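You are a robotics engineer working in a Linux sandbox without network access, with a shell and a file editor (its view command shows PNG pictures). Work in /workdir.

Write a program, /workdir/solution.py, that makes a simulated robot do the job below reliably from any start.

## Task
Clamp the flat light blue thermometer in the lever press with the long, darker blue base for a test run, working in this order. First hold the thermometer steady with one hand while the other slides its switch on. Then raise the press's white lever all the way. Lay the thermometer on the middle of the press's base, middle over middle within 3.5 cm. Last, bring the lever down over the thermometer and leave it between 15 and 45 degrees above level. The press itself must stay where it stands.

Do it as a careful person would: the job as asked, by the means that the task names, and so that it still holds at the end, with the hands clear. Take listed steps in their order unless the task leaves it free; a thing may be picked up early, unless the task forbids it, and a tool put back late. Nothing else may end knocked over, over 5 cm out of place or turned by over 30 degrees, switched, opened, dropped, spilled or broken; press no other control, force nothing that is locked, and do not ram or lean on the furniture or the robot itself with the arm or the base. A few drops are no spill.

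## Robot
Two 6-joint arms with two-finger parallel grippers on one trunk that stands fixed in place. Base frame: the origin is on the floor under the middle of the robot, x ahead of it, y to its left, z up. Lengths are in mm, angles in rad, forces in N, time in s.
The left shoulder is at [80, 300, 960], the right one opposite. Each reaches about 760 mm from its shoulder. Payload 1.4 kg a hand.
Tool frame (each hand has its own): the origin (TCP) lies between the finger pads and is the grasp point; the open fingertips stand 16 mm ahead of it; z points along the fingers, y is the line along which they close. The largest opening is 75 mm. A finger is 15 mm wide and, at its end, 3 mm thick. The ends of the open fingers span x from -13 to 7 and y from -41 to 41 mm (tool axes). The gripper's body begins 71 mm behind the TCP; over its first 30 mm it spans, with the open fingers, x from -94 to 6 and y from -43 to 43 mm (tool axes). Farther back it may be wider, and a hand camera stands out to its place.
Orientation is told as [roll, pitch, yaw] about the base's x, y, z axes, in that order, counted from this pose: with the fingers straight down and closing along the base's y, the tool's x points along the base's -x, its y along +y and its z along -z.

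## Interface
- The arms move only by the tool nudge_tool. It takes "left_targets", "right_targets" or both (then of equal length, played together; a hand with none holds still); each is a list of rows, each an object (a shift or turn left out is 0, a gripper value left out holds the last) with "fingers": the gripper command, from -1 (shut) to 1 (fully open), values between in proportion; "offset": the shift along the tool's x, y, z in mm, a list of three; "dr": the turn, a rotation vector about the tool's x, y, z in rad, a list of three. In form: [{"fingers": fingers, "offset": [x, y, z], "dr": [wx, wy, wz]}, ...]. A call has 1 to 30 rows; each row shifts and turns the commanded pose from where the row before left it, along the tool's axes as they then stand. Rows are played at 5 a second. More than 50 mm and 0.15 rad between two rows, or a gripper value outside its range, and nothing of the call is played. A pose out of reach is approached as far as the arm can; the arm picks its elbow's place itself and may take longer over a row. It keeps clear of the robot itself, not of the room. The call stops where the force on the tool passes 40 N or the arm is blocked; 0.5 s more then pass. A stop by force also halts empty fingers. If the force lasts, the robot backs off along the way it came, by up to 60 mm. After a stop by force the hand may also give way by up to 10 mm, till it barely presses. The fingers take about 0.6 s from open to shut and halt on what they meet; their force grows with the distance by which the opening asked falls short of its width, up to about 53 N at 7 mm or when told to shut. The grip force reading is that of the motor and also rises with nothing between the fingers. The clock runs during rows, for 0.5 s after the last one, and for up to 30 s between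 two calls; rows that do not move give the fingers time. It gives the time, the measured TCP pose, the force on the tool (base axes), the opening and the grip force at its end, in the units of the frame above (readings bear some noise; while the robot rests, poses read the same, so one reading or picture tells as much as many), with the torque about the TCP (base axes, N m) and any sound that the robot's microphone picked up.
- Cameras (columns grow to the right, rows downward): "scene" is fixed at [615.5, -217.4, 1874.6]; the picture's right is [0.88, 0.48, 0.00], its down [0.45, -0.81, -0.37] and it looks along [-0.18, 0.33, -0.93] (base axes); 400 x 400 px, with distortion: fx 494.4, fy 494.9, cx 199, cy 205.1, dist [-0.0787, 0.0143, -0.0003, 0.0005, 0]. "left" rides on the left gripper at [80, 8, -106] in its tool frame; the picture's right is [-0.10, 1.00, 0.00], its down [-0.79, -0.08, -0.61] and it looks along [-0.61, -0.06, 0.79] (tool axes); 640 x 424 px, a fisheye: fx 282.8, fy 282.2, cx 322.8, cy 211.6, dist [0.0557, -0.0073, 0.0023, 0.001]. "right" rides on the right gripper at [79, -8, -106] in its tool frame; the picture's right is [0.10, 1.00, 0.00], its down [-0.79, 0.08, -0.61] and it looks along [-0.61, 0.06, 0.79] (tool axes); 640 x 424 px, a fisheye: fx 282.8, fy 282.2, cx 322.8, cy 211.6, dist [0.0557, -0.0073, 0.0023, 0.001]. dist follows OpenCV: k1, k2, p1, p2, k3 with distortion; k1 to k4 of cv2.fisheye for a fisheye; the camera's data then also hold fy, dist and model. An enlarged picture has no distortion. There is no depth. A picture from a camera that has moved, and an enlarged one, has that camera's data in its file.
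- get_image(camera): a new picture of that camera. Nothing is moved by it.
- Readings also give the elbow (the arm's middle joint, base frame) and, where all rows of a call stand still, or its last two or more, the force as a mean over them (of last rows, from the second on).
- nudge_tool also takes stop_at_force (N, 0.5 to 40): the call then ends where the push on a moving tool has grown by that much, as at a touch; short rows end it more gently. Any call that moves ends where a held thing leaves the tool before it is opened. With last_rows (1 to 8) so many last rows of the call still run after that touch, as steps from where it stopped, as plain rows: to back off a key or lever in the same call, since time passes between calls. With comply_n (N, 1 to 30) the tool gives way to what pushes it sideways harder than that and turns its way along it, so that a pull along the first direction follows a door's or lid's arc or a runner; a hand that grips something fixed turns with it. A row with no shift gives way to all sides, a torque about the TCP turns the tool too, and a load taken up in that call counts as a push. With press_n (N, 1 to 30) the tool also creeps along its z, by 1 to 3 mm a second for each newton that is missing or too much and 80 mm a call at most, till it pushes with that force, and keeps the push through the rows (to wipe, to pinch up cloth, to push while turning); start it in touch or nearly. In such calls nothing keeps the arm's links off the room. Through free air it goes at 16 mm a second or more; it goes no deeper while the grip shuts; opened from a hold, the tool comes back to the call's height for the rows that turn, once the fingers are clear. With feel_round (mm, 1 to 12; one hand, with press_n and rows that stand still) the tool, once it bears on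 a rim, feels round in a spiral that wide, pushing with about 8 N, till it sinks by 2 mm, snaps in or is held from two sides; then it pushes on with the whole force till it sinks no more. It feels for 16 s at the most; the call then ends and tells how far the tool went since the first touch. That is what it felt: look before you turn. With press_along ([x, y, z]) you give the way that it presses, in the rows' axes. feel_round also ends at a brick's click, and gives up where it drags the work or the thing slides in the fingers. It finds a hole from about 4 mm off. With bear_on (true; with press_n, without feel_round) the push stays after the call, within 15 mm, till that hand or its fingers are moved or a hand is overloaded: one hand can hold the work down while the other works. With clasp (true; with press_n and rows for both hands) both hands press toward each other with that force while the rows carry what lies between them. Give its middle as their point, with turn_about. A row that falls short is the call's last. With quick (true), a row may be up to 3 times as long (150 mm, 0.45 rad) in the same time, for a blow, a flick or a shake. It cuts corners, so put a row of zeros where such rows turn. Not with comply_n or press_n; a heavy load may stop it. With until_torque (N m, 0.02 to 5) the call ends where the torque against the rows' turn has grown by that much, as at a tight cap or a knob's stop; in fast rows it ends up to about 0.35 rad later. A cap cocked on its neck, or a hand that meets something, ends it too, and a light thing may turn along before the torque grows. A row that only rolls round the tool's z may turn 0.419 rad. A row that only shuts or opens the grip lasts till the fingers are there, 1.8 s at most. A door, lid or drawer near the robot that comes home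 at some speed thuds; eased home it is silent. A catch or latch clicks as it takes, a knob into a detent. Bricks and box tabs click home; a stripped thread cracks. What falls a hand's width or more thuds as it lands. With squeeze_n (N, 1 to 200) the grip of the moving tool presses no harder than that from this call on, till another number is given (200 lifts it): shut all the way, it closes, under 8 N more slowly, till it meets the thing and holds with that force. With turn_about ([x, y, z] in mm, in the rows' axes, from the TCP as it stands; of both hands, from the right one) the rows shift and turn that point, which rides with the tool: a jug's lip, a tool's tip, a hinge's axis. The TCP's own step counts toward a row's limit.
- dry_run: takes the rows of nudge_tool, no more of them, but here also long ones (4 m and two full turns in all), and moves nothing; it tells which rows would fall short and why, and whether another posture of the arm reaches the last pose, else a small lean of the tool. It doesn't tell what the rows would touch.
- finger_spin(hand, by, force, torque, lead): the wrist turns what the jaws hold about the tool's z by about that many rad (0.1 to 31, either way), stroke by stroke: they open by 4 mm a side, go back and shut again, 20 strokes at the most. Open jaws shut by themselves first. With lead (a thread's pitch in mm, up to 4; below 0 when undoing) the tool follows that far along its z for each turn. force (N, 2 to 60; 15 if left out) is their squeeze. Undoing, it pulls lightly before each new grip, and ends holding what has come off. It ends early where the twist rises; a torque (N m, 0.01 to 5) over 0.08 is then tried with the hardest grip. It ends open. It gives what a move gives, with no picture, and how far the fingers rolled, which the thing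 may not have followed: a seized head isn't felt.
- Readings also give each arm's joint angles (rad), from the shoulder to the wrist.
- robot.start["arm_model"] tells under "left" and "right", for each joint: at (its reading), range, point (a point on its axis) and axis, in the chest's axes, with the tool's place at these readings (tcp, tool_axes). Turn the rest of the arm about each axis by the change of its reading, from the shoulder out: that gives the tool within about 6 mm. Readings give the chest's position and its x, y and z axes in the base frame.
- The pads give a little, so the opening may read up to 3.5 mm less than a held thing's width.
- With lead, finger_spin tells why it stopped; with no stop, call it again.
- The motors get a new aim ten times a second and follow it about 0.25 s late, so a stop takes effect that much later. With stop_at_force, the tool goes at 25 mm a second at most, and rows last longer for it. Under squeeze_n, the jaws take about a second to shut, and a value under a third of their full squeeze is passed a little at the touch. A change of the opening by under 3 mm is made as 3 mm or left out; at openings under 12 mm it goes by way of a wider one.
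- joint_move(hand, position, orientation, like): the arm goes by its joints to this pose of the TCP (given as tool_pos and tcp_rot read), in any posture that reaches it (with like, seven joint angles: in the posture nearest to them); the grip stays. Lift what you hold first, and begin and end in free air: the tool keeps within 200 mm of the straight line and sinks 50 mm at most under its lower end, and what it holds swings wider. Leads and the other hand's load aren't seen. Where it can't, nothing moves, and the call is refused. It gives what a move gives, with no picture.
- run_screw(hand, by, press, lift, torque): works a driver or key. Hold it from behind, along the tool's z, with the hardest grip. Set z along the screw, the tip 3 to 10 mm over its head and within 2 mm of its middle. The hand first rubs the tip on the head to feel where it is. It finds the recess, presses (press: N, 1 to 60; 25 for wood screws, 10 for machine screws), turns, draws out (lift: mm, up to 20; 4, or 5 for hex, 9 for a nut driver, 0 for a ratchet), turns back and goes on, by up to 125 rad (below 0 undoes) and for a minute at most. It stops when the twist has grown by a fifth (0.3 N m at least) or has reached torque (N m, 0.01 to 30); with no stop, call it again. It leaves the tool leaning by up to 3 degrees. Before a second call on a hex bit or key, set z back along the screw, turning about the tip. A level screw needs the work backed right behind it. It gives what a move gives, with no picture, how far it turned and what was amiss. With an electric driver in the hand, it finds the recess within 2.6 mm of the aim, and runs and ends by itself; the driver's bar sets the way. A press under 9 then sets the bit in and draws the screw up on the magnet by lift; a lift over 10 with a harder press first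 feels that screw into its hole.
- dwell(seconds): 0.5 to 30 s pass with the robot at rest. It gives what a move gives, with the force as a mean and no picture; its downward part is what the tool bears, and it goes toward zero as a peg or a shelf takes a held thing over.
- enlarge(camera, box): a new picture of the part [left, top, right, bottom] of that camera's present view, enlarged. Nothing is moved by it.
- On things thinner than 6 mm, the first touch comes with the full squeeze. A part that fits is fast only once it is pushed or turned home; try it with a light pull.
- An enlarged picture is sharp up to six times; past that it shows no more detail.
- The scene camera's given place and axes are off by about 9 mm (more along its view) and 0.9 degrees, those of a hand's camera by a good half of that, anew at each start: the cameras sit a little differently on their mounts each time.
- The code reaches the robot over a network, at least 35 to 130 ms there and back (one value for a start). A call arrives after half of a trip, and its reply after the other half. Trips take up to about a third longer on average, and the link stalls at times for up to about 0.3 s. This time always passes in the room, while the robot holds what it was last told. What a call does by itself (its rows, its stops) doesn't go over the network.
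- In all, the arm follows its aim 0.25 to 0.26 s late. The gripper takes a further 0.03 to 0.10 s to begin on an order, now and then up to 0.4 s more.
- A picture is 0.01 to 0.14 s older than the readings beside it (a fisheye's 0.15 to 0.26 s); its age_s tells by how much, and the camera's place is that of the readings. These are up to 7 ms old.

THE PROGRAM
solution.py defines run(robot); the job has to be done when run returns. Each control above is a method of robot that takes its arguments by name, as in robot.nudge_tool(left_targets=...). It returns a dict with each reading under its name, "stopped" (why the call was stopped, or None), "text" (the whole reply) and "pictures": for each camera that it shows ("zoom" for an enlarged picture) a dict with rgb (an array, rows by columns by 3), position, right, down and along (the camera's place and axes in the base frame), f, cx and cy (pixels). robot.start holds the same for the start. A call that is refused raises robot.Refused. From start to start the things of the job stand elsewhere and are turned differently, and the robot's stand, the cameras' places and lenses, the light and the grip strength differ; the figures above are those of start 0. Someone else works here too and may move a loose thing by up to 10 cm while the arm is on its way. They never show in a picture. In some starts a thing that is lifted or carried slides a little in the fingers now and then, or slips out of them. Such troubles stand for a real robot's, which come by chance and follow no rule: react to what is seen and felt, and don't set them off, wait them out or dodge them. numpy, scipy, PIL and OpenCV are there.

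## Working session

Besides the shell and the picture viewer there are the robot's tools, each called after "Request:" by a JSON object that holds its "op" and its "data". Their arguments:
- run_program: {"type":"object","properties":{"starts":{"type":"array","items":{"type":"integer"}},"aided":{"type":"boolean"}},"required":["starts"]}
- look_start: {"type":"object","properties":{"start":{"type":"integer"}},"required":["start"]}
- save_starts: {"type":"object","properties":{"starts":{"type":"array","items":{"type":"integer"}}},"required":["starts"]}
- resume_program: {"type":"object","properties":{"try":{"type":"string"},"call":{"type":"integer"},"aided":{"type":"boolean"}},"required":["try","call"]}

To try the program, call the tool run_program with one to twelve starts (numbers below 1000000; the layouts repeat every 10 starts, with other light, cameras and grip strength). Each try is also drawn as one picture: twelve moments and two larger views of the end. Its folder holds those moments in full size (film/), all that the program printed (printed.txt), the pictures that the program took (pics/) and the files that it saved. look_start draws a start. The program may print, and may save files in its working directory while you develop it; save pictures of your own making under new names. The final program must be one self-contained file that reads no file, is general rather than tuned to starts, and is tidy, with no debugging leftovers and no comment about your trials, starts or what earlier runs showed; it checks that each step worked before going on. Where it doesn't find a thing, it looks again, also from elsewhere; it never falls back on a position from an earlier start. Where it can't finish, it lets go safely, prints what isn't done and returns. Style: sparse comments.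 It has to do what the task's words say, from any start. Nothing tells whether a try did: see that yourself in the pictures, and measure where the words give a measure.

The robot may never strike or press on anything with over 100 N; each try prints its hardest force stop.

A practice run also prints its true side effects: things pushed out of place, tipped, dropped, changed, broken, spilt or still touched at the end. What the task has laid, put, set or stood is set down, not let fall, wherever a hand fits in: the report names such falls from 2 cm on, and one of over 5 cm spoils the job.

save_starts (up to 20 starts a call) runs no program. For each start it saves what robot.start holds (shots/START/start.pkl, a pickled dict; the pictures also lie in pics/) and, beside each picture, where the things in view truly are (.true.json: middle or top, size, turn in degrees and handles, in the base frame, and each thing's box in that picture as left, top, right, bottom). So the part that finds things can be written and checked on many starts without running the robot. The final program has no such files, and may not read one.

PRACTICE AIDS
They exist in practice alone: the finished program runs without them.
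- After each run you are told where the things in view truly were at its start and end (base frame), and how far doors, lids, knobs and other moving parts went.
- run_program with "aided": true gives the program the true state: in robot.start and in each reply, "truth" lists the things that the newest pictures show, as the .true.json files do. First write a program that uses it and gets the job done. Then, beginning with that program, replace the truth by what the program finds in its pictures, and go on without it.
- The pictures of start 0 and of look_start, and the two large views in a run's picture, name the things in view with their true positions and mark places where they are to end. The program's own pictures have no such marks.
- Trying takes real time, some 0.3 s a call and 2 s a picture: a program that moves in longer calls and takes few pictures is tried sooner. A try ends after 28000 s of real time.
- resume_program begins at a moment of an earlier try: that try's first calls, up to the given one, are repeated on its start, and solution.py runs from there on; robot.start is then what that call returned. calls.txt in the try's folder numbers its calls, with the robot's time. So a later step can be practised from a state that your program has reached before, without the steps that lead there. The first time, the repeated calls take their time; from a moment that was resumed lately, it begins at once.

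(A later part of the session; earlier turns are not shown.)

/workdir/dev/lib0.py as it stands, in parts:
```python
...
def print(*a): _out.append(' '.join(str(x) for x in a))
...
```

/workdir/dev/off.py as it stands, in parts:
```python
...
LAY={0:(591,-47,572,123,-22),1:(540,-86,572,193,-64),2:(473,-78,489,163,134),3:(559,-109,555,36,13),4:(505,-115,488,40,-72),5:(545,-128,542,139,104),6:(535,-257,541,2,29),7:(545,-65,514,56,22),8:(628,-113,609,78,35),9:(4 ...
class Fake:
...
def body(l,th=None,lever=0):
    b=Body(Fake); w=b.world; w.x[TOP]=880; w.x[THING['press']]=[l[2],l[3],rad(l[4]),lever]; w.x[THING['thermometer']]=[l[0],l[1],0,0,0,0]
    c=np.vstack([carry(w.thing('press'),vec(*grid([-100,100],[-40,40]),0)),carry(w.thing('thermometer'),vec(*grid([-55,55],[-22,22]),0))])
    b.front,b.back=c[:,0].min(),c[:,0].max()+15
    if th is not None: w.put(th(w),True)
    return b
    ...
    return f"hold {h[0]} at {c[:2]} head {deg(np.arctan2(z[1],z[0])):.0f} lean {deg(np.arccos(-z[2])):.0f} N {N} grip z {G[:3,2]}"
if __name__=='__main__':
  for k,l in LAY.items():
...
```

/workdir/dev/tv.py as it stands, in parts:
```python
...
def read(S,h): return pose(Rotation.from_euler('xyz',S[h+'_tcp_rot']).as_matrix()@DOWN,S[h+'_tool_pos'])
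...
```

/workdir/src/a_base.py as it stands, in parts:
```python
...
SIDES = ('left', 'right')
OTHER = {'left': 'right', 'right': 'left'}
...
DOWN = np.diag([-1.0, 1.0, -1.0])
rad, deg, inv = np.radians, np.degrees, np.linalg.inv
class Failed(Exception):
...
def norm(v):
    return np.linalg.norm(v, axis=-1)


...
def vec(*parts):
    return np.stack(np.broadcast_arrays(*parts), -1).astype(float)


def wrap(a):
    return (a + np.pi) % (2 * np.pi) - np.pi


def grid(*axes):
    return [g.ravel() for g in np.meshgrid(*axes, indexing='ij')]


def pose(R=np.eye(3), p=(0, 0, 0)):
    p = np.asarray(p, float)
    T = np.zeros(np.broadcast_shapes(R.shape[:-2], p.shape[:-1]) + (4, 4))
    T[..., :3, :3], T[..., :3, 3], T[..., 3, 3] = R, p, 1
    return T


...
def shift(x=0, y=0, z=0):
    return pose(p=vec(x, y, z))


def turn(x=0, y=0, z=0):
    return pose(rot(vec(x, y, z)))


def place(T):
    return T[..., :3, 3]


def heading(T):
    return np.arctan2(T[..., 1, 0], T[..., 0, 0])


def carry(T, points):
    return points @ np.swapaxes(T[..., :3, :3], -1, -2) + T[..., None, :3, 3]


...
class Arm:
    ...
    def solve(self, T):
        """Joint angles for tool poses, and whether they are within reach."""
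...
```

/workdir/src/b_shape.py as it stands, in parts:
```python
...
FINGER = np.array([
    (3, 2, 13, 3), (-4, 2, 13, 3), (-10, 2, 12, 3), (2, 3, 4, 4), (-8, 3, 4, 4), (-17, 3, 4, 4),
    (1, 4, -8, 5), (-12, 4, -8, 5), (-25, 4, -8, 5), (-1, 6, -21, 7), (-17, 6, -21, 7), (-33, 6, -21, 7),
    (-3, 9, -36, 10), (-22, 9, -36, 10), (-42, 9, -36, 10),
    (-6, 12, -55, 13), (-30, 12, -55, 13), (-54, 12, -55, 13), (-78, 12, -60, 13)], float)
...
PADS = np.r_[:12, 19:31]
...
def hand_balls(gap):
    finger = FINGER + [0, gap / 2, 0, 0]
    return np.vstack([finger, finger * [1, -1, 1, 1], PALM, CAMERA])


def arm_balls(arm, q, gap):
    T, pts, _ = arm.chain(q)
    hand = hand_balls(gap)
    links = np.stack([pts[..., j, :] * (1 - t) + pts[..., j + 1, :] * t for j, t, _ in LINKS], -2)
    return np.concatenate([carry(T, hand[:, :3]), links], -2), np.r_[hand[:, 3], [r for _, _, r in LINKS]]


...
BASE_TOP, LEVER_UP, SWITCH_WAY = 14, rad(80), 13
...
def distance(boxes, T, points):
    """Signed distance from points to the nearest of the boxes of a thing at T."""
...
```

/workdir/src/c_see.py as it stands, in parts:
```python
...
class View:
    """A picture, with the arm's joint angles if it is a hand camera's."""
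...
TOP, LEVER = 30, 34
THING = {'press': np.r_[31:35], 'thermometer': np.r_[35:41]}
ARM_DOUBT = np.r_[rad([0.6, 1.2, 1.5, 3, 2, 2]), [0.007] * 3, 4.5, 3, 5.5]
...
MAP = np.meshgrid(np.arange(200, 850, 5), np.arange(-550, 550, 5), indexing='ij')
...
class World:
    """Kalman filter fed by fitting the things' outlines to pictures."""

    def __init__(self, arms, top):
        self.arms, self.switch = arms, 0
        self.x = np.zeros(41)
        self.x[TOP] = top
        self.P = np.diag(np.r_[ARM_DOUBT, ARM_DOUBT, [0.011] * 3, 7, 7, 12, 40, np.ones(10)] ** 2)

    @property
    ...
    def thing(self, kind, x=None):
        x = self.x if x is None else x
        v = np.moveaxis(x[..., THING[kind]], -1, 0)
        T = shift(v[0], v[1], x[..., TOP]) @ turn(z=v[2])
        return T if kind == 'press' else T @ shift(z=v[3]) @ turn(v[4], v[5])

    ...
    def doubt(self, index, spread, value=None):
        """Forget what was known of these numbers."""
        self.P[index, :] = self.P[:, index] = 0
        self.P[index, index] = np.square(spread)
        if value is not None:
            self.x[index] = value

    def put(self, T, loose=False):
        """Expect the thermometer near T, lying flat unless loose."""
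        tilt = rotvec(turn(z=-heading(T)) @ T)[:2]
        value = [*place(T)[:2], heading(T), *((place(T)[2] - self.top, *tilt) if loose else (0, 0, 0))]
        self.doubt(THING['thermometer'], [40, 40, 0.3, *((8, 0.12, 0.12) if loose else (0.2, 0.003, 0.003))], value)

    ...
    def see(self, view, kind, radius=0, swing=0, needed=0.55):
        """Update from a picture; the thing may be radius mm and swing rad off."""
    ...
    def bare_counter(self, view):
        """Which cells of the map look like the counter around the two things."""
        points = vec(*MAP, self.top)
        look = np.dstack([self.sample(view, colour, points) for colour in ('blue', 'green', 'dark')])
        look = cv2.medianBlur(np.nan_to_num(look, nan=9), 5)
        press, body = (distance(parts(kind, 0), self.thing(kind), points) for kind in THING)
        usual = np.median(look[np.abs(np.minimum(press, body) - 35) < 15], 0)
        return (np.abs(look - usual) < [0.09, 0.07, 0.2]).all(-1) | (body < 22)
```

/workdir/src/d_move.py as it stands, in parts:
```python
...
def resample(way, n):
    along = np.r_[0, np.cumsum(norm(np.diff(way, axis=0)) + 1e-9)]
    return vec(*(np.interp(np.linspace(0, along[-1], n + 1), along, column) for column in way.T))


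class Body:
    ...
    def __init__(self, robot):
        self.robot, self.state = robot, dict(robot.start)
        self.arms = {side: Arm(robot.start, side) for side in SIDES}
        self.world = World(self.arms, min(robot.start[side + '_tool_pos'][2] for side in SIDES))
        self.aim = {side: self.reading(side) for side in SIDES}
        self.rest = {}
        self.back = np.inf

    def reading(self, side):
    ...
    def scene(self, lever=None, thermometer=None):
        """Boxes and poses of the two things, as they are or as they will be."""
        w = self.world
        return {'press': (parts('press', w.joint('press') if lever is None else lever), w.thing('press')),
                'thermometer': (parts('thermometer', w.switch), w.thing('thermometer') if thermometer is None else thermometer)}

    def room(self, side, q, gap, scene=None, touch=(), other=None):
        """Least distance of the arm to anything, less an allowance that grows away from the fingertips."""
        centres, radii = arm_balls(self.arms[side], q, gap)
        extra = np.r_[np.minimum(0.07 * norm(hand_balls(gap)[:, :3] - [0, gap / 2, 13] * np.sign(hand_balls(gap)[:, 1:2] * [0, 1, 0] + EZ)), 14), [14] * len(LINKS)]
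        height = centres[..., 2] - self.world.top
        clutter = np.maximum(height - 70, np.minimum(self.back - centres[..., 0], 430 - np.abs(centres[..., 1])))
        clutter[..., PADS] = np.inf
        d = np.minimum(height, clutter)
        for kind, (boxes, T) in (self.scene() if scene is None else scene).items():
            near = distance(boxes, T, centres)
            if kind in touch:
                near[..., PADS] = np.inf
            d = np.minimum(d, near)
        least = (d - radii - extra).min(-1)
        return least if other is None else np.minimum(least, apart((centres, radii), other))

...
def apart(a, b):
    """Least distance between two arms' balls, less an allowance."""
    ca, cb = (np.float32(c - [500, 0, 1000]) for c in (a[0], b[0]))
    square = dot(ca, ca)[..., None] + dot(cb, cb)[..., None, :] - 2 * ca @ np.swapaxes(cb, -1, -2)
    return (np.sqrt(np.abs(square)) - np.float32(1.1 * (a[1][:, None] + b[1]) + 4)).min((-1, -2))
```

```bash
cd /workdir; cat > src/f_thermo.py <<'E'


# ---------------------------------------------------------------- planning the thermometer

BODY_GAP, PINCH_GAP, CARRY_HEIGHT, LEG_COST = 62, 56, 14, 2.0
FOOTPRINT = vec(*grid([-46, -23, 0, 23, 46], [-13, 13]), 11)  # balls of radius 11


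def grasps(along=(-32, -16, 0, 16, 33)):
    """Grips across the thermometer's width, in its own frame, and their costs."""
    x, pitch, flip = grid(along, rad(np.arange(-45, 46, 15)), [0, np.pi])
    F = turn(y=pitch) @ pose(DOWN) @ turn(z=flip) @ shift(4, 0, -9)
    lowest = (carry(F, FINGER[:, :3])[..., 2] - FINGER[:, 3]).min(-1)
    return shift(x, 0, 2.5 - lowest) @ F, 0.8 * pitch ** 2 + np.abs(x) / 70


def pinches():
    """Rolled grips with one finger low at the body's side and the other's tip behind the switch."""
    pitch, flip = grid(rad(np.arange(-50, 51, 5)), [0, np.pi])
    F = turn(x=rad(25)) @ turn(y=pitch) @ pose(DOWN) @ turn(z=flip)
    corners = carry(F, vec([6, -11], np.cos(flip)[:, None] * PINCH_GAP / 2, 16))
    low, middle = corners[np.arange(len(F)), corners[..., 2].argmin(1)], corners.mean(1)
    x = middle[:, 0] + 0.6 * np.minimum(np.abs(pitch) / rad(30), 1) * (low[:, 0] - middle[:, 0])
    return shift(-35 - x, 19.5 - low[:, 1], 26.5 - low[:, 2]) @ F, 1.5 * pitch ** 2


def reach(body, side, X, grips, gap):
    """Joint angles and cost of each grip with the thermometer at each of the poses X."""
    arm, T = body.arms[side], X[:, None] @ grips[0]
    q, ok = arm.solve(T)
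    ok &= arm.solve(shift(z=30) @ T)[1] & arm.solve(T @ shift(z=-35))[1] & (q[..., 2] > 0.25)
    room = body.room(side, q[ok], gap, {'press': body.scene()['press']}, touch=['counter'])
    awkward = 2 * np.maximum(0.7 - q[ok, 2], 0) + 4 * np.maximum(0.35 - arm.room(q[ok]), 0) + 0.3 * q[ok, 4] ** 2
    cost = np.full(ok.shape, np.inf)
    cost[ok] = np.where(room > 0, awkward + np.maximum(1 - room / 20, 0), np.inf)
    return q, cost + grips[1]


def switch_options(body, X):
    """For each pose the cost of working the switch there, with the holding hand and the two grips."""
    hold, pinch = grasps([33]), pinches()
    hands = [(carry(G, hand_balls(gap)[:, :3]) + [500, 0, 1000], hand_balls(gap)[:, 3])
             for G, gap in ((hold[0][:, None], 44), (pinch[0][None], PINCH_GAP))]
    space = apart(*hands)
    pair = np.where(space > 0, np.maximum(1 - space / 15, 0), np.inf)
    best = [(np.inf,)] * len(X)
    for holder in SIDES:
        qh, ch = reach(body, holder, X, hold, BODY_GAP)
        qp, cp = reach(body, OTHER[holder], X, pinch, PINCH_GAP)
        total = ch[:, :, None] + cp[:, None] + pair
        for i in np.flatnonzero(np.isfinite(total).any((1, 2))):
            h, p = np.unravel_index(total[i].argmin(), pair.shape)
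            arms = arm_balls(body.arms[holder], qh[i, h], 44), arm_balls(body.arms[OTHER[holder]], qp[i, p], PINCH_GAP)
            if total[i, h, p] < best[i][0] and apart(*arms) > 0:
                best[i] = (total[i, h, p], holder, hold[0][h], pinch[0][p])
    return best


def work_spots(body):
    """Free places on the counter for the thermometer, and their costs."""
    x, y, a = grid(np.arange(body.front + 15, body.back, 22), np.arange(-330, 331, 33), rad(np.arange(0, 360, 20)))
    X = shift(x, y, body.world.top) @ turn(z=a)
    points = carry(X, FOOTPRINT)
    cells = [np.clip((points[..., k] - MAP[k].min()) // 5, 0, MAP[k].shape[k] - 1).astype(int) for k in (0, 1)]
    free = 5 * cv2.distanceTransform(np.uint8(body.bare), cv2.DIST_L2, 5)[cells[0], cells[1]].min(1) - 11
    gap = distance(*body.scene(0)['press'], points).min(1) - 11
    ok = (points[..., 0].min(1) > body.front - 15) & (points[..., 0].max(1) < body.back) & (gap > 30)
    cost = 2.5 * np.maximum(1 - gap / 110, 0) + 10 * np.maximum(1 - free / 25, 0) + np.maximum(body.front + 50 - x, 0) / 100
    return X[ok], cost[ok]


def beds(body):
    """Places on the middle of the press's base: flat across it if may be, else resting on its ring."""
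    a = rad(np.arange(0, 360, 10))
    across = np.abs(np.sin(a))
    flat = across > 0.85
    x, z = np.where(flat, 35 - 49 / np.maximum(across, 0.85), -10), np.where(flat, 0, 4)
    return body.world.thing('press') @ shift(x, 0, BASE_TOP + z) @ turn(z=a), np.where(flat, 6 * (1 - across), 7)


def carry_way(body, side, G, start, goal):
    """Joint angles that carry the thermometer low and level from start to goal, or None."""
    arm, press = body.arms[side], body.scene()['press']
    a, b = place(start), place(goal)
    around = vec(np.cos(np.arange(8) * np.pi / 4), np.sin(np.arange(8) * np.pi / 4), 0)
    vias = np.vstack([(a + b) / 2, a + 70 * around, b + 110 * around, (a + b) / 2 + 130 * around])
    vias = vias[(vias[:, 0] > body.front) | (np.arange(len(vias)) == 0)]
    swing, t = wrap(heading(goal) - heading(start)), np.linspace(0, 1, 21)
    for via in sorted(vias, key=lambda v: norm(v - a) + norm(v - b)):
        x, y, _ = resample(np.array([a, via, b]), 20).T
        for turned in (swing * t, swing * np.minimum(2 * t, 1), swing * np.maximum(2 * t - 1, 0),
                       (swing - 2 * np.pi * np.sign(swing)) * t):
            X = shift(x, y, max(a[2], b[2]) + CARRY_HEIGHT) @ turn(z=heading(start) + turned)
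            q, ok = arm.solve(X @ G)
            if (ok.all() and np.abs(np.diff(q, axis=0)).max() < 0.7 and distance(*press, carry(X, FOOTPRINT)).min() > 14
                    and body.room(side, q, 44, {'press': press}).min() > -1):
                return q
    return None


def plan_leg(body, goals, goal_cost, stay=np.inf):
    """Hand, grip and place of the first of up to three moves to the cheapest goal; None if staying is cheaper."""
    spots, spot_cost = work_spots(body)
    start, grips = body.world.thing('thermometer'), grasps()
    X, end = np.concatenate([goals, spots]), np.r_[goal_cost, np.full(len(spots), np.inf)]
    options = {side: reach(body, side, np.concatenate([start[None], X]), grips, BODY_GAP) for side in SIDES}
    cost = np.hstack([options[side][1] for side in SIDES])
    q = np.hstack([options[side][0] for side in SIDES])
    value = end
    for _ in range(2):
        onward = (cost[1:] + (cost[1:] + value[:, None]).min(0)).min(1) + LEG_COST
        value = np.minimum(end, onward + np.r_[np.full(len(goals), np.inf), 0.5 * spot_cost])
    total = cost[0] + cost[1:] + value[:, None] + LEG_COST + 0.15 * norm(q[1:] - q[0])
    for k in np.argsort(total, None)[:150]:
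        i, j = np.unravel_index(k, total.shape)
        if total[i, j] >= stay:
            break
        side, G = SIDES[j // len(grips[0])], grips[0][j % len(grips[0])]
        if carry_way(body, side, G, start, X[i]) is not None:
            plan_leg.info = total[i, j], cost[0, j], cost[1 + i, j], value[i], i < len(goals)
            return side, G, X[i]
    if np.isinf(stay):
        raise Failed('the thermometer is out of reach')
    return None


def plan_switch(body, eager):
    """A move that brings the thermometer to a better place, or else None, and the grips for switching it here."""
    here, = switch_options(body, body.world.thing('thermometer')[None])
    if eager and np.isfinite(here[0]):
        return None, here[1:]
    spots, cost = work_spots(body)
    cost = cost + [option[0] for option in switch_options(body, spots)]
    best = np.argsort(cost)[:150]
    return plan_leg(body, spots[best], cost[best], here[0]), here[1:]
E
python - <<'E'
s=open('/workdir/src/d_move.py').read()
s=s.replace("""        clutter[..., PADS] = np.inf
        d = np.minimum(height, clutter)
""","""        clutter[..., PADS] = np.inf
        if 'counter' in touch:
            height[..., PADS] = np.inf
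        d = np.minimum(height, clutter)
""")
s=s.replace("        self.back = np.inf\n","        self.front, self.back, self.bare = 0, np.inf, None\n")
open('/workdir/src/d_move.py','w').write(s)
s=open('/workdir/src/c_see.py').read()
s=s.replace("[0.09, 0.07, 0.2]","[0.08, 0.06, 0.17]")
open('/workdir/src/c_see.py','w').write(s)
E
cat > dev/off3.py <<'E'
exec(open('/workdir/dev/off.py').read().split("if __name__")[0])
from multiprocessing import Pool
def real(k):
    st=pickle.load(open(f'/workdir/shots/{k}/start.pkl','rb')); Fake.start=st; b=body(LAY[k]); w=b.world
    v=View(st['pictures']['scene']); x=w.x.copy()
    w.doubt(THING['press'],[3,3,.03,.01]); w.see(v,'press',30,.1); b.bare=w.bare_counter(v); w.x=x
    return b
def g(G): return f'x{G[0,3]:.0f} p{deg(np.arctan2(-G[0,2],-G[2,2])):.0f} {"+" if G[0,0]>0 else "-"}'
def leg(l): return f'[{l[0][0]} {g(l[1])} -> {place(l[2])[:2].round()} {deg(heading(l[2])):.0f} {np.array(plan_leg.info)}]'
def one(k):
    b=real(k); w=b.world; out=[k]; t0=time.time()
    try:
        for n in range(4):
            l,here=plan_switch(b,n>0)
            if l is None: break
            out.append(leg(l)); w.put(l[2])
        out.append(f'SW {here[0][0]} {g(here[1])} pinch {g(here[2])} {switch_options(b,w.thing("thermometer")[None])[0][0]:.1f} t{time.time()-t0:.0f}\n   ')
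        w.x[LEVER]=LEVER_UP
        for n in range(4):
            l=plan_leg(b,*beds(b)); out.append(leg(l)); w.put(l[2],True)
            if l[2][2,3]>890: break
        R=inv(w.thing('press'))@w.thing('thermometer'); out.append(f'bed {place(R)} {deg(heading(R)):.0f}')
    except Failed as e: out.append(repr(e))
    return ' '.join(map(str,out))+f' t{time.time()-t0:.0f}'
if __name__=='__main__':
    for r in Pool(4).map(one,range(10)): print(r)
E
nproc; time OMP_NUM_THREADS=1 python dev/off3.py
```

```text
2
0 [r x-24 p-30 - -> [ 479. -198.] 100 [8.4 1.  0.9 4.2 0. ]] [r x6 p15 + -> [501. -99.] -120 [4.4 0.4 0.1 1.6 1. ]] SW r x39 p15 + pinch x-35 p-22 + 1.5 t10
    [r x25 p45 + -> [556. 129.] -132 [6.2 1.7 1.9 0.4 1. ]] bed [-17.1   0.   14. ] -110 t12
1 [r x-8 p-30 - -> [500. -33.] 80 [8.5 0.2 0.3 5.8 1. ]] SW l x34 p30 - pinch x-46 p-53 - 4.9 t3
    [l x25 p45 + -> [564. 208.] -174 [6.4 2.1 1.6 0.4 1. ]] bed [-17.1   0.   14. ] -110 t4
2 [r x-6 p-15 - -> [ 450. -165.] -80 [4.9 0.1 0.3 2.4 1. ]] SW r x41 p30 + pinch x-44 p-48 - 2.4 t7
    [r x25 p45 + -> [501. 151.] -116 [6.2 1.9 1.6 0.4 1. ]] bed [-17.1   0.   14. ] 110 t10
3 [r x-8 p-30 - -> [ 486. -165.] 100 [12.4  0.2  0.5  9.3  0. ]] [r x-4 p-0 - -> [ 508. -165.] 120 [9.5 0.4 0.5 6.6 0. ]] [r x8 p30 + -> [ 530. -165.] -100 [6.7 0.4 0.3 3.6 1. ]] SW r x31 p15 - pinch x-36 p-27 + 3.2 t16
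    [r x41 p30 + -> [534.  31.] -107 [5.7 0.8 2.  0.8 1. ]] bed [-21.6   0.   14. ] -120 t19
4 [r x-6 p-15 - -> [ 478. -198.] -80 [7.2 0.9 0.4 3.7 1. ]] SW r x41 p30 + pinch x-44 p-48 - 2.9 t3
    [r x6 p15 + -> [ 478. -198.] 180 [6.9 0.2 0.1 4.4 0. ]] [r x6 p15 + -> [ 478. -198.] 180 [6.5 0.1 0.1 4.4 0. ]] [r x6 p15 + -> [ 478. -198.] 180 [6.5 0.1 0.1 4.4 0. ]] [r x6 p15 + -> [ 478. -198.] 180 [6.5 0.1 0.1 4.4 0. ]] bed [223.3 -83.    0. ] -108 t13
5 [r x-8 p-30 - -> [ 516. -198.] -60 [8.5 0.2 0.3 5.8 0. ]] [r x4 p-0 + -> [ 494. -198.] -100 [5.9 0.4 0.5 2.8 1. ]] SW r x41 p30 + pinch x-44 p-48 - 2.4 t5
    [r x25 p45 + -> [546. 122.] -146 [6.1 1.8 1.6 0.4 1. ]] bed [-17.1   0.   14. ] 110 t6
6 [r x-6 p-15 - -> [ 449. -165.] -80 [7.1 0.1 0.3 4.5 1. ]] SW r x41 p30 + pinch x-44 p-48 - 2.4 t6
    [l x-41 p-45 - -> [529.  -5.] -61 [5.9 1.9 1.9 0.  1. ]] bed [-14.  -0.  14.] -90 t9
7 [r x-8 p-30 - -> [ 465. -198.] -80 [6.8 0.2 0.8 3.5 1. ]] SW r x41 p30 + pinch x-43 p-43 - 3.5 t6
    [r x24 p30 + -> [494.  48.] -98 [5.4 0.7 1.7 0.8 1. ]] bed [-21.6   0.   14. ] -120 t9
8 [r x-40 p-30 - -> [ 541. -165.] -40 [17.9  0.9  0.7 14.1  0. ]] [l x-41 p-45 - -> [519. -99.] -80 [14.2  2.   1.9  8.1  0. ]] [r x1 p30 - -> [ 541. -165.] -100 [7.2 1.  1.  3.1 1. ]] SW r x31 p15 - pinch x-35 p-22 + 2.7 t8
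    [r x8 p30 + -> [541. -66.] 160 [8.7 0.3 0.4 5.7 0. ]] [l x41 p30 + -> [597.  70.] 135 [4.9 1.  1.6 0.1 1. ]] bed [-14.8  -0.   14. ] 100 t10
9 [r x-6 p-15 - -> [ 427. -165.] -80 [5.6 0.3 0.3 2.8 1. ]] SW r x41 p30 + pinch x-44 p-48 - 2.5 t4
    [l x-40 p-30 - -> [472.  86.] -23 [4.9 1.  1.6 0.1 1. ]] bed [-14.8   0.   14. ] -80 t6
real	0m28.423s
user	0m50.357s
sys	0m2.847s
```

```bash
cd /workdir; cat > /tmp/d.py <<'E'
exec(open('/workdir/dev/off3.py').read().split("if __name__=='__main__':\n    for r")[0])
b=real(3); w=b.world; a=b.arms['right']; print(deg(a.low),deg(a.high),b.front,b.back)
G,c=grasps()
def show(b,side,X0,X1):
    q,cost=reach(b,side,np.array([X0,X1]),(G,c),BODY_GAP)
    for j in np.argsort(cost.sum(0))[:4]:
        print(side,g(G[j]),cost[:,j],deg(q[:,j]).round().tolist(),carry_way(b,side,G[j],X0,X1) is not None)
show(b,'right',w.thing('thermometer'),shift(530,-165,880)@turn(z=rad(-100)))
show(b,'right',w.thing('thermometer'),shift(508,-165,880)@turn(z=rad(-80)))
b=real(4); w=b.world; w.x[LEVER]=LEVER_UP; X0=shift(478,-198,880)@turn(z=np.pi); w.put(X0); B,bc=beds(b)
q,cost=reach(b,'right',np.concatenate([X0[None],B]),(G,c),BODY_GAP)
t=cost[0]+cost[1:]+bc[:,None]
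for k in np.argsort(t,None)[:6]:
    i,j=np.unravel_index(k,t.shape); print(t[i,j],g(G[j]),deg(heading(B[i])),deg(q[[0,i+1],j]).round().tolist(),carry_way(b,'right',G[j],X0,B[i]) is not None)
E
python /tmp/d.py
```

```text
[-148.   -88.   -11.8  -74.2  -88.  -118. ] [173.  118.  161.2 101.8  88.  118. ] 448.5649513477219 676.435048652278
right x-41 p-45 - [1.9 inf] [[27.0, 26.0, 87.0, 26.0, 19.0, 20.0], [28.0, 76.0, 0.0, 136.0, 34.0, 138.0]] False
right x-36 p-45 + [inf inf] [[31.0, 22.0, 105.0, 12.0, 22.0, -157.0], [32.0, 81.0, 0.0, 133.0, 32.0, -38.0]] False
right x-40 p-30 - [0.7 inf] [[25.0, 36.0, 65.0, 52.0, 12.0, 22.0], [24.0, 72.0, 0.0, 126.0, 24.0, 128.0]] False
right x-33 p-30 + [inf inf] [[29.0, 25.0, 90.0, 37.0, 14.0, -154.0], [30.0, 77.0, 0.0, 123.0, 23.0, -46.0]] False
right x-41 p-45 - [1.9 inf] [[27.0, 26.0, 87.0, 26.0, 19.0, 20.0], [31.0, 73.0, 0.0, 127.0, 41.0, 119.0]] False
right x-36 p-45 + [inf inf] [[31.0, 22.0, 105.0, 12.0, 22.0, -157.0], [37.0, 79.0, 0.0, 125.0, 39.0, -54.0]] False
right x-40 p-30 - [0.7 inf] [[25.0, 36.0, 65.0, 52.0, 12.0, 22.0], [27.0, 60.0, 19.0, 110.0, 29.0, 109.0]] False
right x-33 p-30 + [inf inf] [[29.0, 25.0, 90.0, 37.0, 14.0, -154.0], [34.0, 75.0, 0.0, 118.0, 27.0, -63.0]] False
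2.395291844098094 x41 p30 + -172.0 [[17.0, 12.0, 99.0, 40.0, 8.0, 15.0], [45.0, 42.0, 50.0, 63.0, 18.0, 33.0]] False
2.4109826305764748 x24 p30 + 178.00000000000003 [[16.0, 15.0, 94.0, 41.0, 8.0, 14.0], [45.0, 51.0, 34.0, 74.0, 22.0, 43.0]] False
2.6822391864722714 x41 p30 + 178.00000000000003 [[17.0, 12.0, 99.0, 40.0, 8.0, 15.0], [47.0, 47.0, 41.0, 71.0, 22.0, 45.0]] False
2.8692413136826254 x-8 p30 + -131.99999999999997 [[15.0, 22.0, 86.0, 43.0, 7.0, 13.0], [40.0, 53.0, 32.0, 65.0, -4.0, -7.0]] False
3.707508989401044 x25 p45 + 178.00000000000003 [[18.0, 7.0, 112.0, 17.0, 13.0, 13.0], [49.0, 39.0, 60.0, 48.0, 33.0, 41.0]] False
3.7230014302046017 x9 p45 + 167.99999999999997 [[18.0, 10.0, 109.0, 18.0, 12.0, 13.0], [49.0, 49.0, 43.0, 62.0, 38.0, 52.0]] False
```

```bash
cd /workdir; python - <<'E'
s=open('/workdir/src/f_thermo.py').read()
a=s.index('def grasps'); b=s.index('def pinches')
s=s[:a]+'''def grasps(along=(-30, 0, 16, 33)):
    """Grips across the thermometer's width, in its own frame, and their costs."""
    x, roll, pitch, flip = grid(along, rad([-10, 0, 10]), rad(np.arange(-45, 46, 15)), [0, np.pi])
    F = turn(x=roll) @ turn(y=pitch) @ pose(DOWN) @ turn(z=flip) @ shift(4, 0, -9)
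    balls = hand_balls(np.array(BODY_GAP))[PADS]
    lowest = (carry(F, balls[:, :3])[..., 2] - balls[:, 3]).min(-1)
    return shift(x, 0, np.where(roll, -0.5, 2) - lowest) @ F, 0.8 * pitch ** 2 + np.abs(x) / 70 + 5 * np.abs(roll)


'''.replace("np.array(BODY_GAP)","BODY_GAP")+s[b:]
a=s.index('def carry_way'); b=s.index('def plan_leg')
s=s[:a]+'''def carry_way(body, side, G, start, goal):
    """Joint angles that carry the thermometer low and level from start to goal, or None."""
    arm, press, rng = body.arms[side], body.scene()['press'], np.random.default_rng(0)
    first, last = (np.r_[place(T)[:2], 80 * heading(T)] for T in (start, goal))
    ends = np.tile([first, last], (300, 1, 1))
    ends[:, 1, 2] = first[2] + 80 * wrap((last - first)[2] / 80)
    ends[3::4, 1, 2] -= 160 * np.pi * np.sign(ends[0, 1, 2] - first[2])
    ways = np.array([[1, 0], [0.8, 0.2], [0.2, 0.8], [0, 1]]) @ ends
    ways[:, 1:3] += np.linspace(0, 1, 300)[:, None, None] * (rng.normal(0, 80, (300, 1, 3)) + rng.normal(0, 45, (300, 2, 3)))
    x, y, a = np.array([resample(way, 24) for way in ways]).transpose(2, 0, 1)
    X = shift(x, y, max(start[2, 3], goal[2, 3]) + CARRY_HEIGHT) @ turn(z=a / 80)
    q, ok = arm.solve(X @ G)
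    ok = ok.all(1) & (np.abs(np.diff(q, axis=1)).max((1, 2)) < 0.6) & (x.min(1) > min(body.front, first[0]) - 10)
    X, q, points = X[ok], q[ok], carry(X[ok], FOOTPRINT)
    room = np.minimum(body.room(side, q, 44, {'press': press}) + 2, distance(*press, points).min(-1) - 13)
    room = np.minimum(room, np.maximum(body.back, points[:, :1, :, 0].max(-1)) + 5 - points[..., 0].max(-1))
    cost = norm(np.diff(ways[ok], axis=1)).sum(1) - 15 * np.minimum(room, 15).mean(1)
    free = np.flatnonzero(room.min(1) > 0)
    return q[free[cost[free].argmin()]] if len(free) else None


'''+s[b:]
s=s.replace("BODY_GAP, PINCH_GAP, CARRY_HEIGHT, LEG_COST = 62, 56, 14, 2.0","BODY_GAP, PINCH_GAP, CARRY_HEIGHT, LEG_COST = 60, 56, 14, 2.0")
s=s.replace('''    for k in np.argsort(total, None)[:150]:
        i, j = np.unravel_index(k, total.shape)
        if total[i, j] >= stay:
            break
''','''    total[norm(q[1:] - q[0]) < 0.15] += 3
    for _ in range(40):
        i, j = np.unravel_index(total.argmin(), total.shape)
        if total[i, j] >= stay:
            break
''')
s=s.replace('''            return side, G, X[i]
''','''            return side, G, X[i]
        total[i, j] = np.inf
        total[i] += 0.3
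        total[:, j] += 0.3
''')
open('/workdir/src/f_thermo.py','w').write(s)
s=open('/workdir/dev/off3.py').read()
s=s.replace("""{"+" if G[0,0]>0 else "-"}'""","""r{deg(np.arcsin(G[1,2])):.0f}{"+" if G[0,0]>0 else "-"}'""").replace("Pool(4)","Pool(2)")
open('/workdir/dev/off3.py','w').write(s)
E
time OMP_NUM_THREADS=1 python dev/off3.py
```

```text
0 [r x-8 p-30 r9- -> [ 479. -198.] -80 [8.5 1.4 1.5 3.2 1. ]] SW r x41 p30 r0+ pinch x-44 p-48 r17- 2.9 t6
    [l x-39 p-45 r0- -> [556. 129.] 48 [7.1 2.3 2.1 0.4 1. ]] bed [-17.1   0.   14. ] 70 t9
1 [r x-6 p-15 r10- -> [ 544. -165.] -80 [7.8 1.3 1.  3.4 1. ]] SW r x41 p30 r9+ pinch x-44 p-48 r17- 3.4 t3
    [r x4 p-0 r10+ -> [522. -66.] -60 [8.3 0.9 0.9 4.5 0. ]] [l x-38 p-30 r0- -> [566. 206.] 16 [4.6 0.8 1.6 0.1 1. ]] bed [-14.8   0.   14. ] 80 t7
2 [r x-6 p-15 r0- -> [428. -66.] 60 [4.9 0.1 0.1 2.6 1. ]] SW l x31 p15 r-10- pinch x-40 p-22 r23- 2.5 t7
    [r x-39 p-45 r0- -> [499. 153.] 44 [6.  1.9 1.8 0.  1. ]] bed [-14.   0.  14.] -90 t11
3 [r x-8 p-30 r0- -> [ 508. -165.] -60 [10.6  0.2  0.4  7.8  0. ]] [r x4 p-0 r10+ -> [ 530. -165.] -100 [7.6 0.9 0.9 3.6 1. ]] SW r x31 p15 r0- pinch x-36 p-27 r23+ 3.2 t12
    [r x41 p30 r0+ -> [534.  31.] -107 [5.8 0.8 2.1 0.8 1. ]] bed [-21.6   0.   14. ] -120 t15
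4 [r x-6 p-15 r0- -> [ 478. -231.] -80 [7.1 0.9 0.2 3.8 1. ]] SW r x34 p30 r9- pinch x-43 p-43 r19- 3.7 t4
    [r x8 p-30 r0- -> [481.  61.] 48 [5.5 0.8 1.6 0.8 1. ]] bed [-21.6   0.   14. ] 120 t6
5 [r x-8 p-30 r0- -> [ 494. -231.] -80 [7.4 0.2 0.8 4.2 1. ]] SW r x34 p30 r9- pinch x-44 p-48 r17- 3.8 t3
    [r x2 p-15 r0+ -> [516. -66.] -40 [8.  0.3 0.6 5.  0. ]] [l x-38 p-30 r0- -> [546. 125.] 24 [4.5 0.6 1.6 0.1 1. ]] bed [-14.8  -0.   14. ] -80 t5
6 [r x-6 p-15 r0- -> [ 449. -165.] -80 [7.1 0.1 0.3 4.5 1. ]] SW r x41 p30 r0+ pinch x-44 p-48 r17- 2.4 t6
    [l x-39 p-45 r0- -> [529.  -5.] -61 [5.9 1.9 1.9 0.  1. ]] bed [-14.  -0.  14.] -90 t10
7 [r x-8 p-30 r0- -> [ 465. -198.] -80 [6.8 0.2 0.8 3.5 1. ]] SW r x41 p30 r0+ pinch x-43 p-43 r19- 3.5 t7
    [r x24 p30 r0+ -> [494.  48.] -98 [5.5 0.7 1.7 0.8 1. ]] bed [-21.6   0.   14. ] -120 t12
8 [r x-38 p-30 r0- -> [ 563. -198.] -20 [11.5  0.9  0.7  7.8  0. ]] [r x-6 p-15 r10- -> [ 519. -165.] -80 [8.  0.9 1.  3.9 1. ]] SW r x41 p30 r9+ pinch x-44 p-48 r17- 3.4 t8
    [l x-39 p-45 r7- -> [595.  68.] -75 [8.  2.7 2.8 0.4 1. ]] bed [-17.1   0.   14. ] -110 t10
9 [r x-6 p-15 r0- -> [ 427. -165.] -80 [5.6 0.3 0.3 2.8 1. ]] SW r x41 p30 r0+ pinch x-44 p-48 r17- 2.5 t6
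    [l x-38 p-30 r0- -> [472.  86.] -23 [4.9 1.  1.6 0.1 1. ]] bed [-14.8   0.   14. ] -80 t9
real	0m48.968s
user	1m25.680s
sys	0m8.500s
```

```bash
cd /workdir; python - <<'E'
import pickle,glob,numpy as np
L=[e for e in pickle.load(open('/workdir/runs/015_start6/log.pkl','rb')) if e[0]!='see']
for i in (97,99,100,101,102,103,104,148,149,150,151,152,153):
    k,kw,r=L[i]
    if k!='nudge_tool': continue
    d={h[0]:(len(kw[h+'_targets']),round(float(sum(np.linalg.norm(x.get('offset',[0,0,0])) for x in kw[h+'_targets'])))) for h in('left','right') if h+'_targets' in kw}
    print(i,d,r['stopped'] and r['stopped'][:30],*[np.round(r[h+s]).astype(int).tolist() for h in('left','right') for s in('_tool_pos','_ft_force')])
print([ [round(v) for v in pickle.load(open(f,'rb'))['pictures']['scene']['position']] for f in sorted(glob.glob('shots/*/start.pkl'))[::3]])
E
```

```text
97 {'l': (3, 22), 'r': (3, 16)} None [524, 7, 1047] [-14, -2, -15] [457, -41, 894] [4, 6, 29]
99 {'l': (4, 20), 'r': (4, 25)} stopped in row 4 (right hand): [534, 26, 1055] [-4, -1, -4] [446, -48, 894] [15, -1, 5]
100 {'l': (7, 0), 'r': (7, 155)} None [534, 25, 1055] [0, -1, 1] [445, -53, 883] [14, 2, 32]
101 {'l': (4, 0)} None [534, 24, 1055] [2, -2, 2] [445, -52, 884] [15, 4, 32]
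102 {'l': (3, 42)} None [495, 33, 1052] [3, -1, 3] [445, -52, 884] [15, 2, 33]
103 {'r': (8, 168)} None [495, 33, 1052] [4, -2, -1] [446, -48, 896] [19, 2, 0]
104 {'r': (4, 47)} None [494, 33, 1052] [4, -2, 0] [448, -52, 897] [14, 16, -9]
148 {'r': (9, 192)} None [500, 59, 1158] [3, -1, 0] [464, -46, 880] [0, 0, 34]
150 {'l': (5, 154)} stopped in row 2 (right hand): [495, 55, 1141] [-2, 1, 0] [460, -40, 896] [0, 0, 0]
151 {'l': (5, 133)} None [450, 14, 1038] [1, 0, 2] [460, -41, 894] [-3, -1, 3]
153 {'l': (2, 38)} None [482, 0, 1036] [-5, 3, 0] [460, -41, 894] [-3, 1, 2]
[[616, -217, 1875], [619, -2, 1891], [177, 236, 1826], [171, -35, 1855], [87, 8, 1827], [202, -3, 1865], [174, -193, 1833], [220, 8, 1841], [292, 155, 1877], [210, -17, 1866], [510, 107, 1881], [572, -289, 1858], [138, -17, 2213], [253, 1, 1875]]
```

```bash
cd /workdir; python - <<'E'
import pickle,glob
n=0
for f in sorted(glob.glob('runs/*/log.pkl')):
    def walk(o,d=0):
        if isinstance(o,dict):
            if isinstance(o.get('text'),str) and 'short by' in o['text'] and 'would' not in o['text']: yield o['text']
        elif isinstance(o,(list,tuple)) and d<4:
            for e in o: yield from walk(e,d+1)
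    try: ts=list(walk(pickle.load(open(f,'rb'))))
    except Exception as e: continue
    for t in ts[:1]:
        n+=1
        if n<4: print(f,[l for l in t.split('\n') if 'short' in l or 'command' in l])
E
```

```text
runs/004_start7/log.pkl ['right hand out of reach, approached as far as the arm can: row 9 (row 9: joint 4 at its end (1 is at the shoulder); short by 11.0 mm and 0.017 rad)']
runs/015_start6/log.pkl ['right hand out of reach, approached as far as the arm can: row 2 (row 2: joint 4 at its end (1 is at the shoulder); short by 4.0 mm and 0.017 rad)']
```

```bash
cd /workdir; python - <<'E'
import pickle,glob,numpy as np
L=[e for e in pickle.load(open('/workdir/runs/015_start6/log.pkl','rb')) if e[0]!='see']
j=[i for i,e in enumerate(L) if 'short by' in e[2].get('text','')]; print(j)
for i in range(j[0]-2,j[0]+7):
    k,kw,r=L[i]
    if k!='nudge_tool': continue
    d={h[0]:(len(kw[h+'_targets']),round(float(sum(np.linalg.norm(x.get('offset',[0,0,0])) for x in kw[h+'_targets'])))) for h in('left','right') if h+'_targets' in kw}
    print(i,d,r['stopped'] and r['stopped'][:30],*[np.round(r[h+s]).astype(int).tolist() for h in('left','right') for s in('_tool_pos','_ft_force')])
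print(L[j[0]][2]['text'][:600])
E
```

```text
[190, 195]
188 {'l': (1, 7), 'r': (1, 5)} None [671, 152, 1173] [0, 0, 0] [384, -67, 905] [-10, -1, 0]
190 {'l': (2, 10), 'r': (2, 7)} None [674, 161, 1181] [-4, 1, -2] [380, -67, 904] [-2, 0, 1]
191 {'l': (8, 0), 'r': (8, 174)} None [674, 161, 1181] [-4, 1, -3] [385, -72, 885] [-6, -2, 37]
192 {'l': (4, 0)} None [674, 161, 1184] [1, -1, 1] [385, -72, 885] [-4, -2, 36]
193 {'l': (4, 43)} None [638, 166, 1187] [9, -2, 6] [385, -72, 885] [-6, -3, 37]
194 {'r': (8, 180)} None [638, 166, 1185] [4, -2, 3] [379, -67, 905] [6, -1, 0]
195 {'r': (3, 40)} None [638, 166, 1185] [4, -1, 3] [380, -68, 909] [-3, -1, -2]
t: 215.8
left_tool_pos: [673.6, 160.8, 1180.6]
left_tcp_rot: [1.143, -1.307, -1.229]
left_ft_force: [-3.6, 0.9, -2.2]
left_ft_torque: [-0.03, 0.02, -0.02]
left_finger_gap: 0.0
left_grasp_force: 7.4
left_joint angles: [0.297, 0.538, 0.0, 1.023, 0.122, 1.792, -0.216]
left_elbow: [208.0, 255.0, 1187.0]
right_tool_pos: [380.2, -66.7, 903.7]
right_tcp_rot: [0.897, 0.347, 0.353]
right_ft_force: [-1.8, -0.4, 1.1]
right_ft_torque: [0.01, 0.0, -0.06]
right_finger_gap: 0.0
right_grasp_force: 0.1
right_joint angles: [0.305, 0.986, 0.0, 1.03, 1.527, 0.689, -0.068]
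right_elbow: [289.0, -228.2, 1106.0]
righ
```

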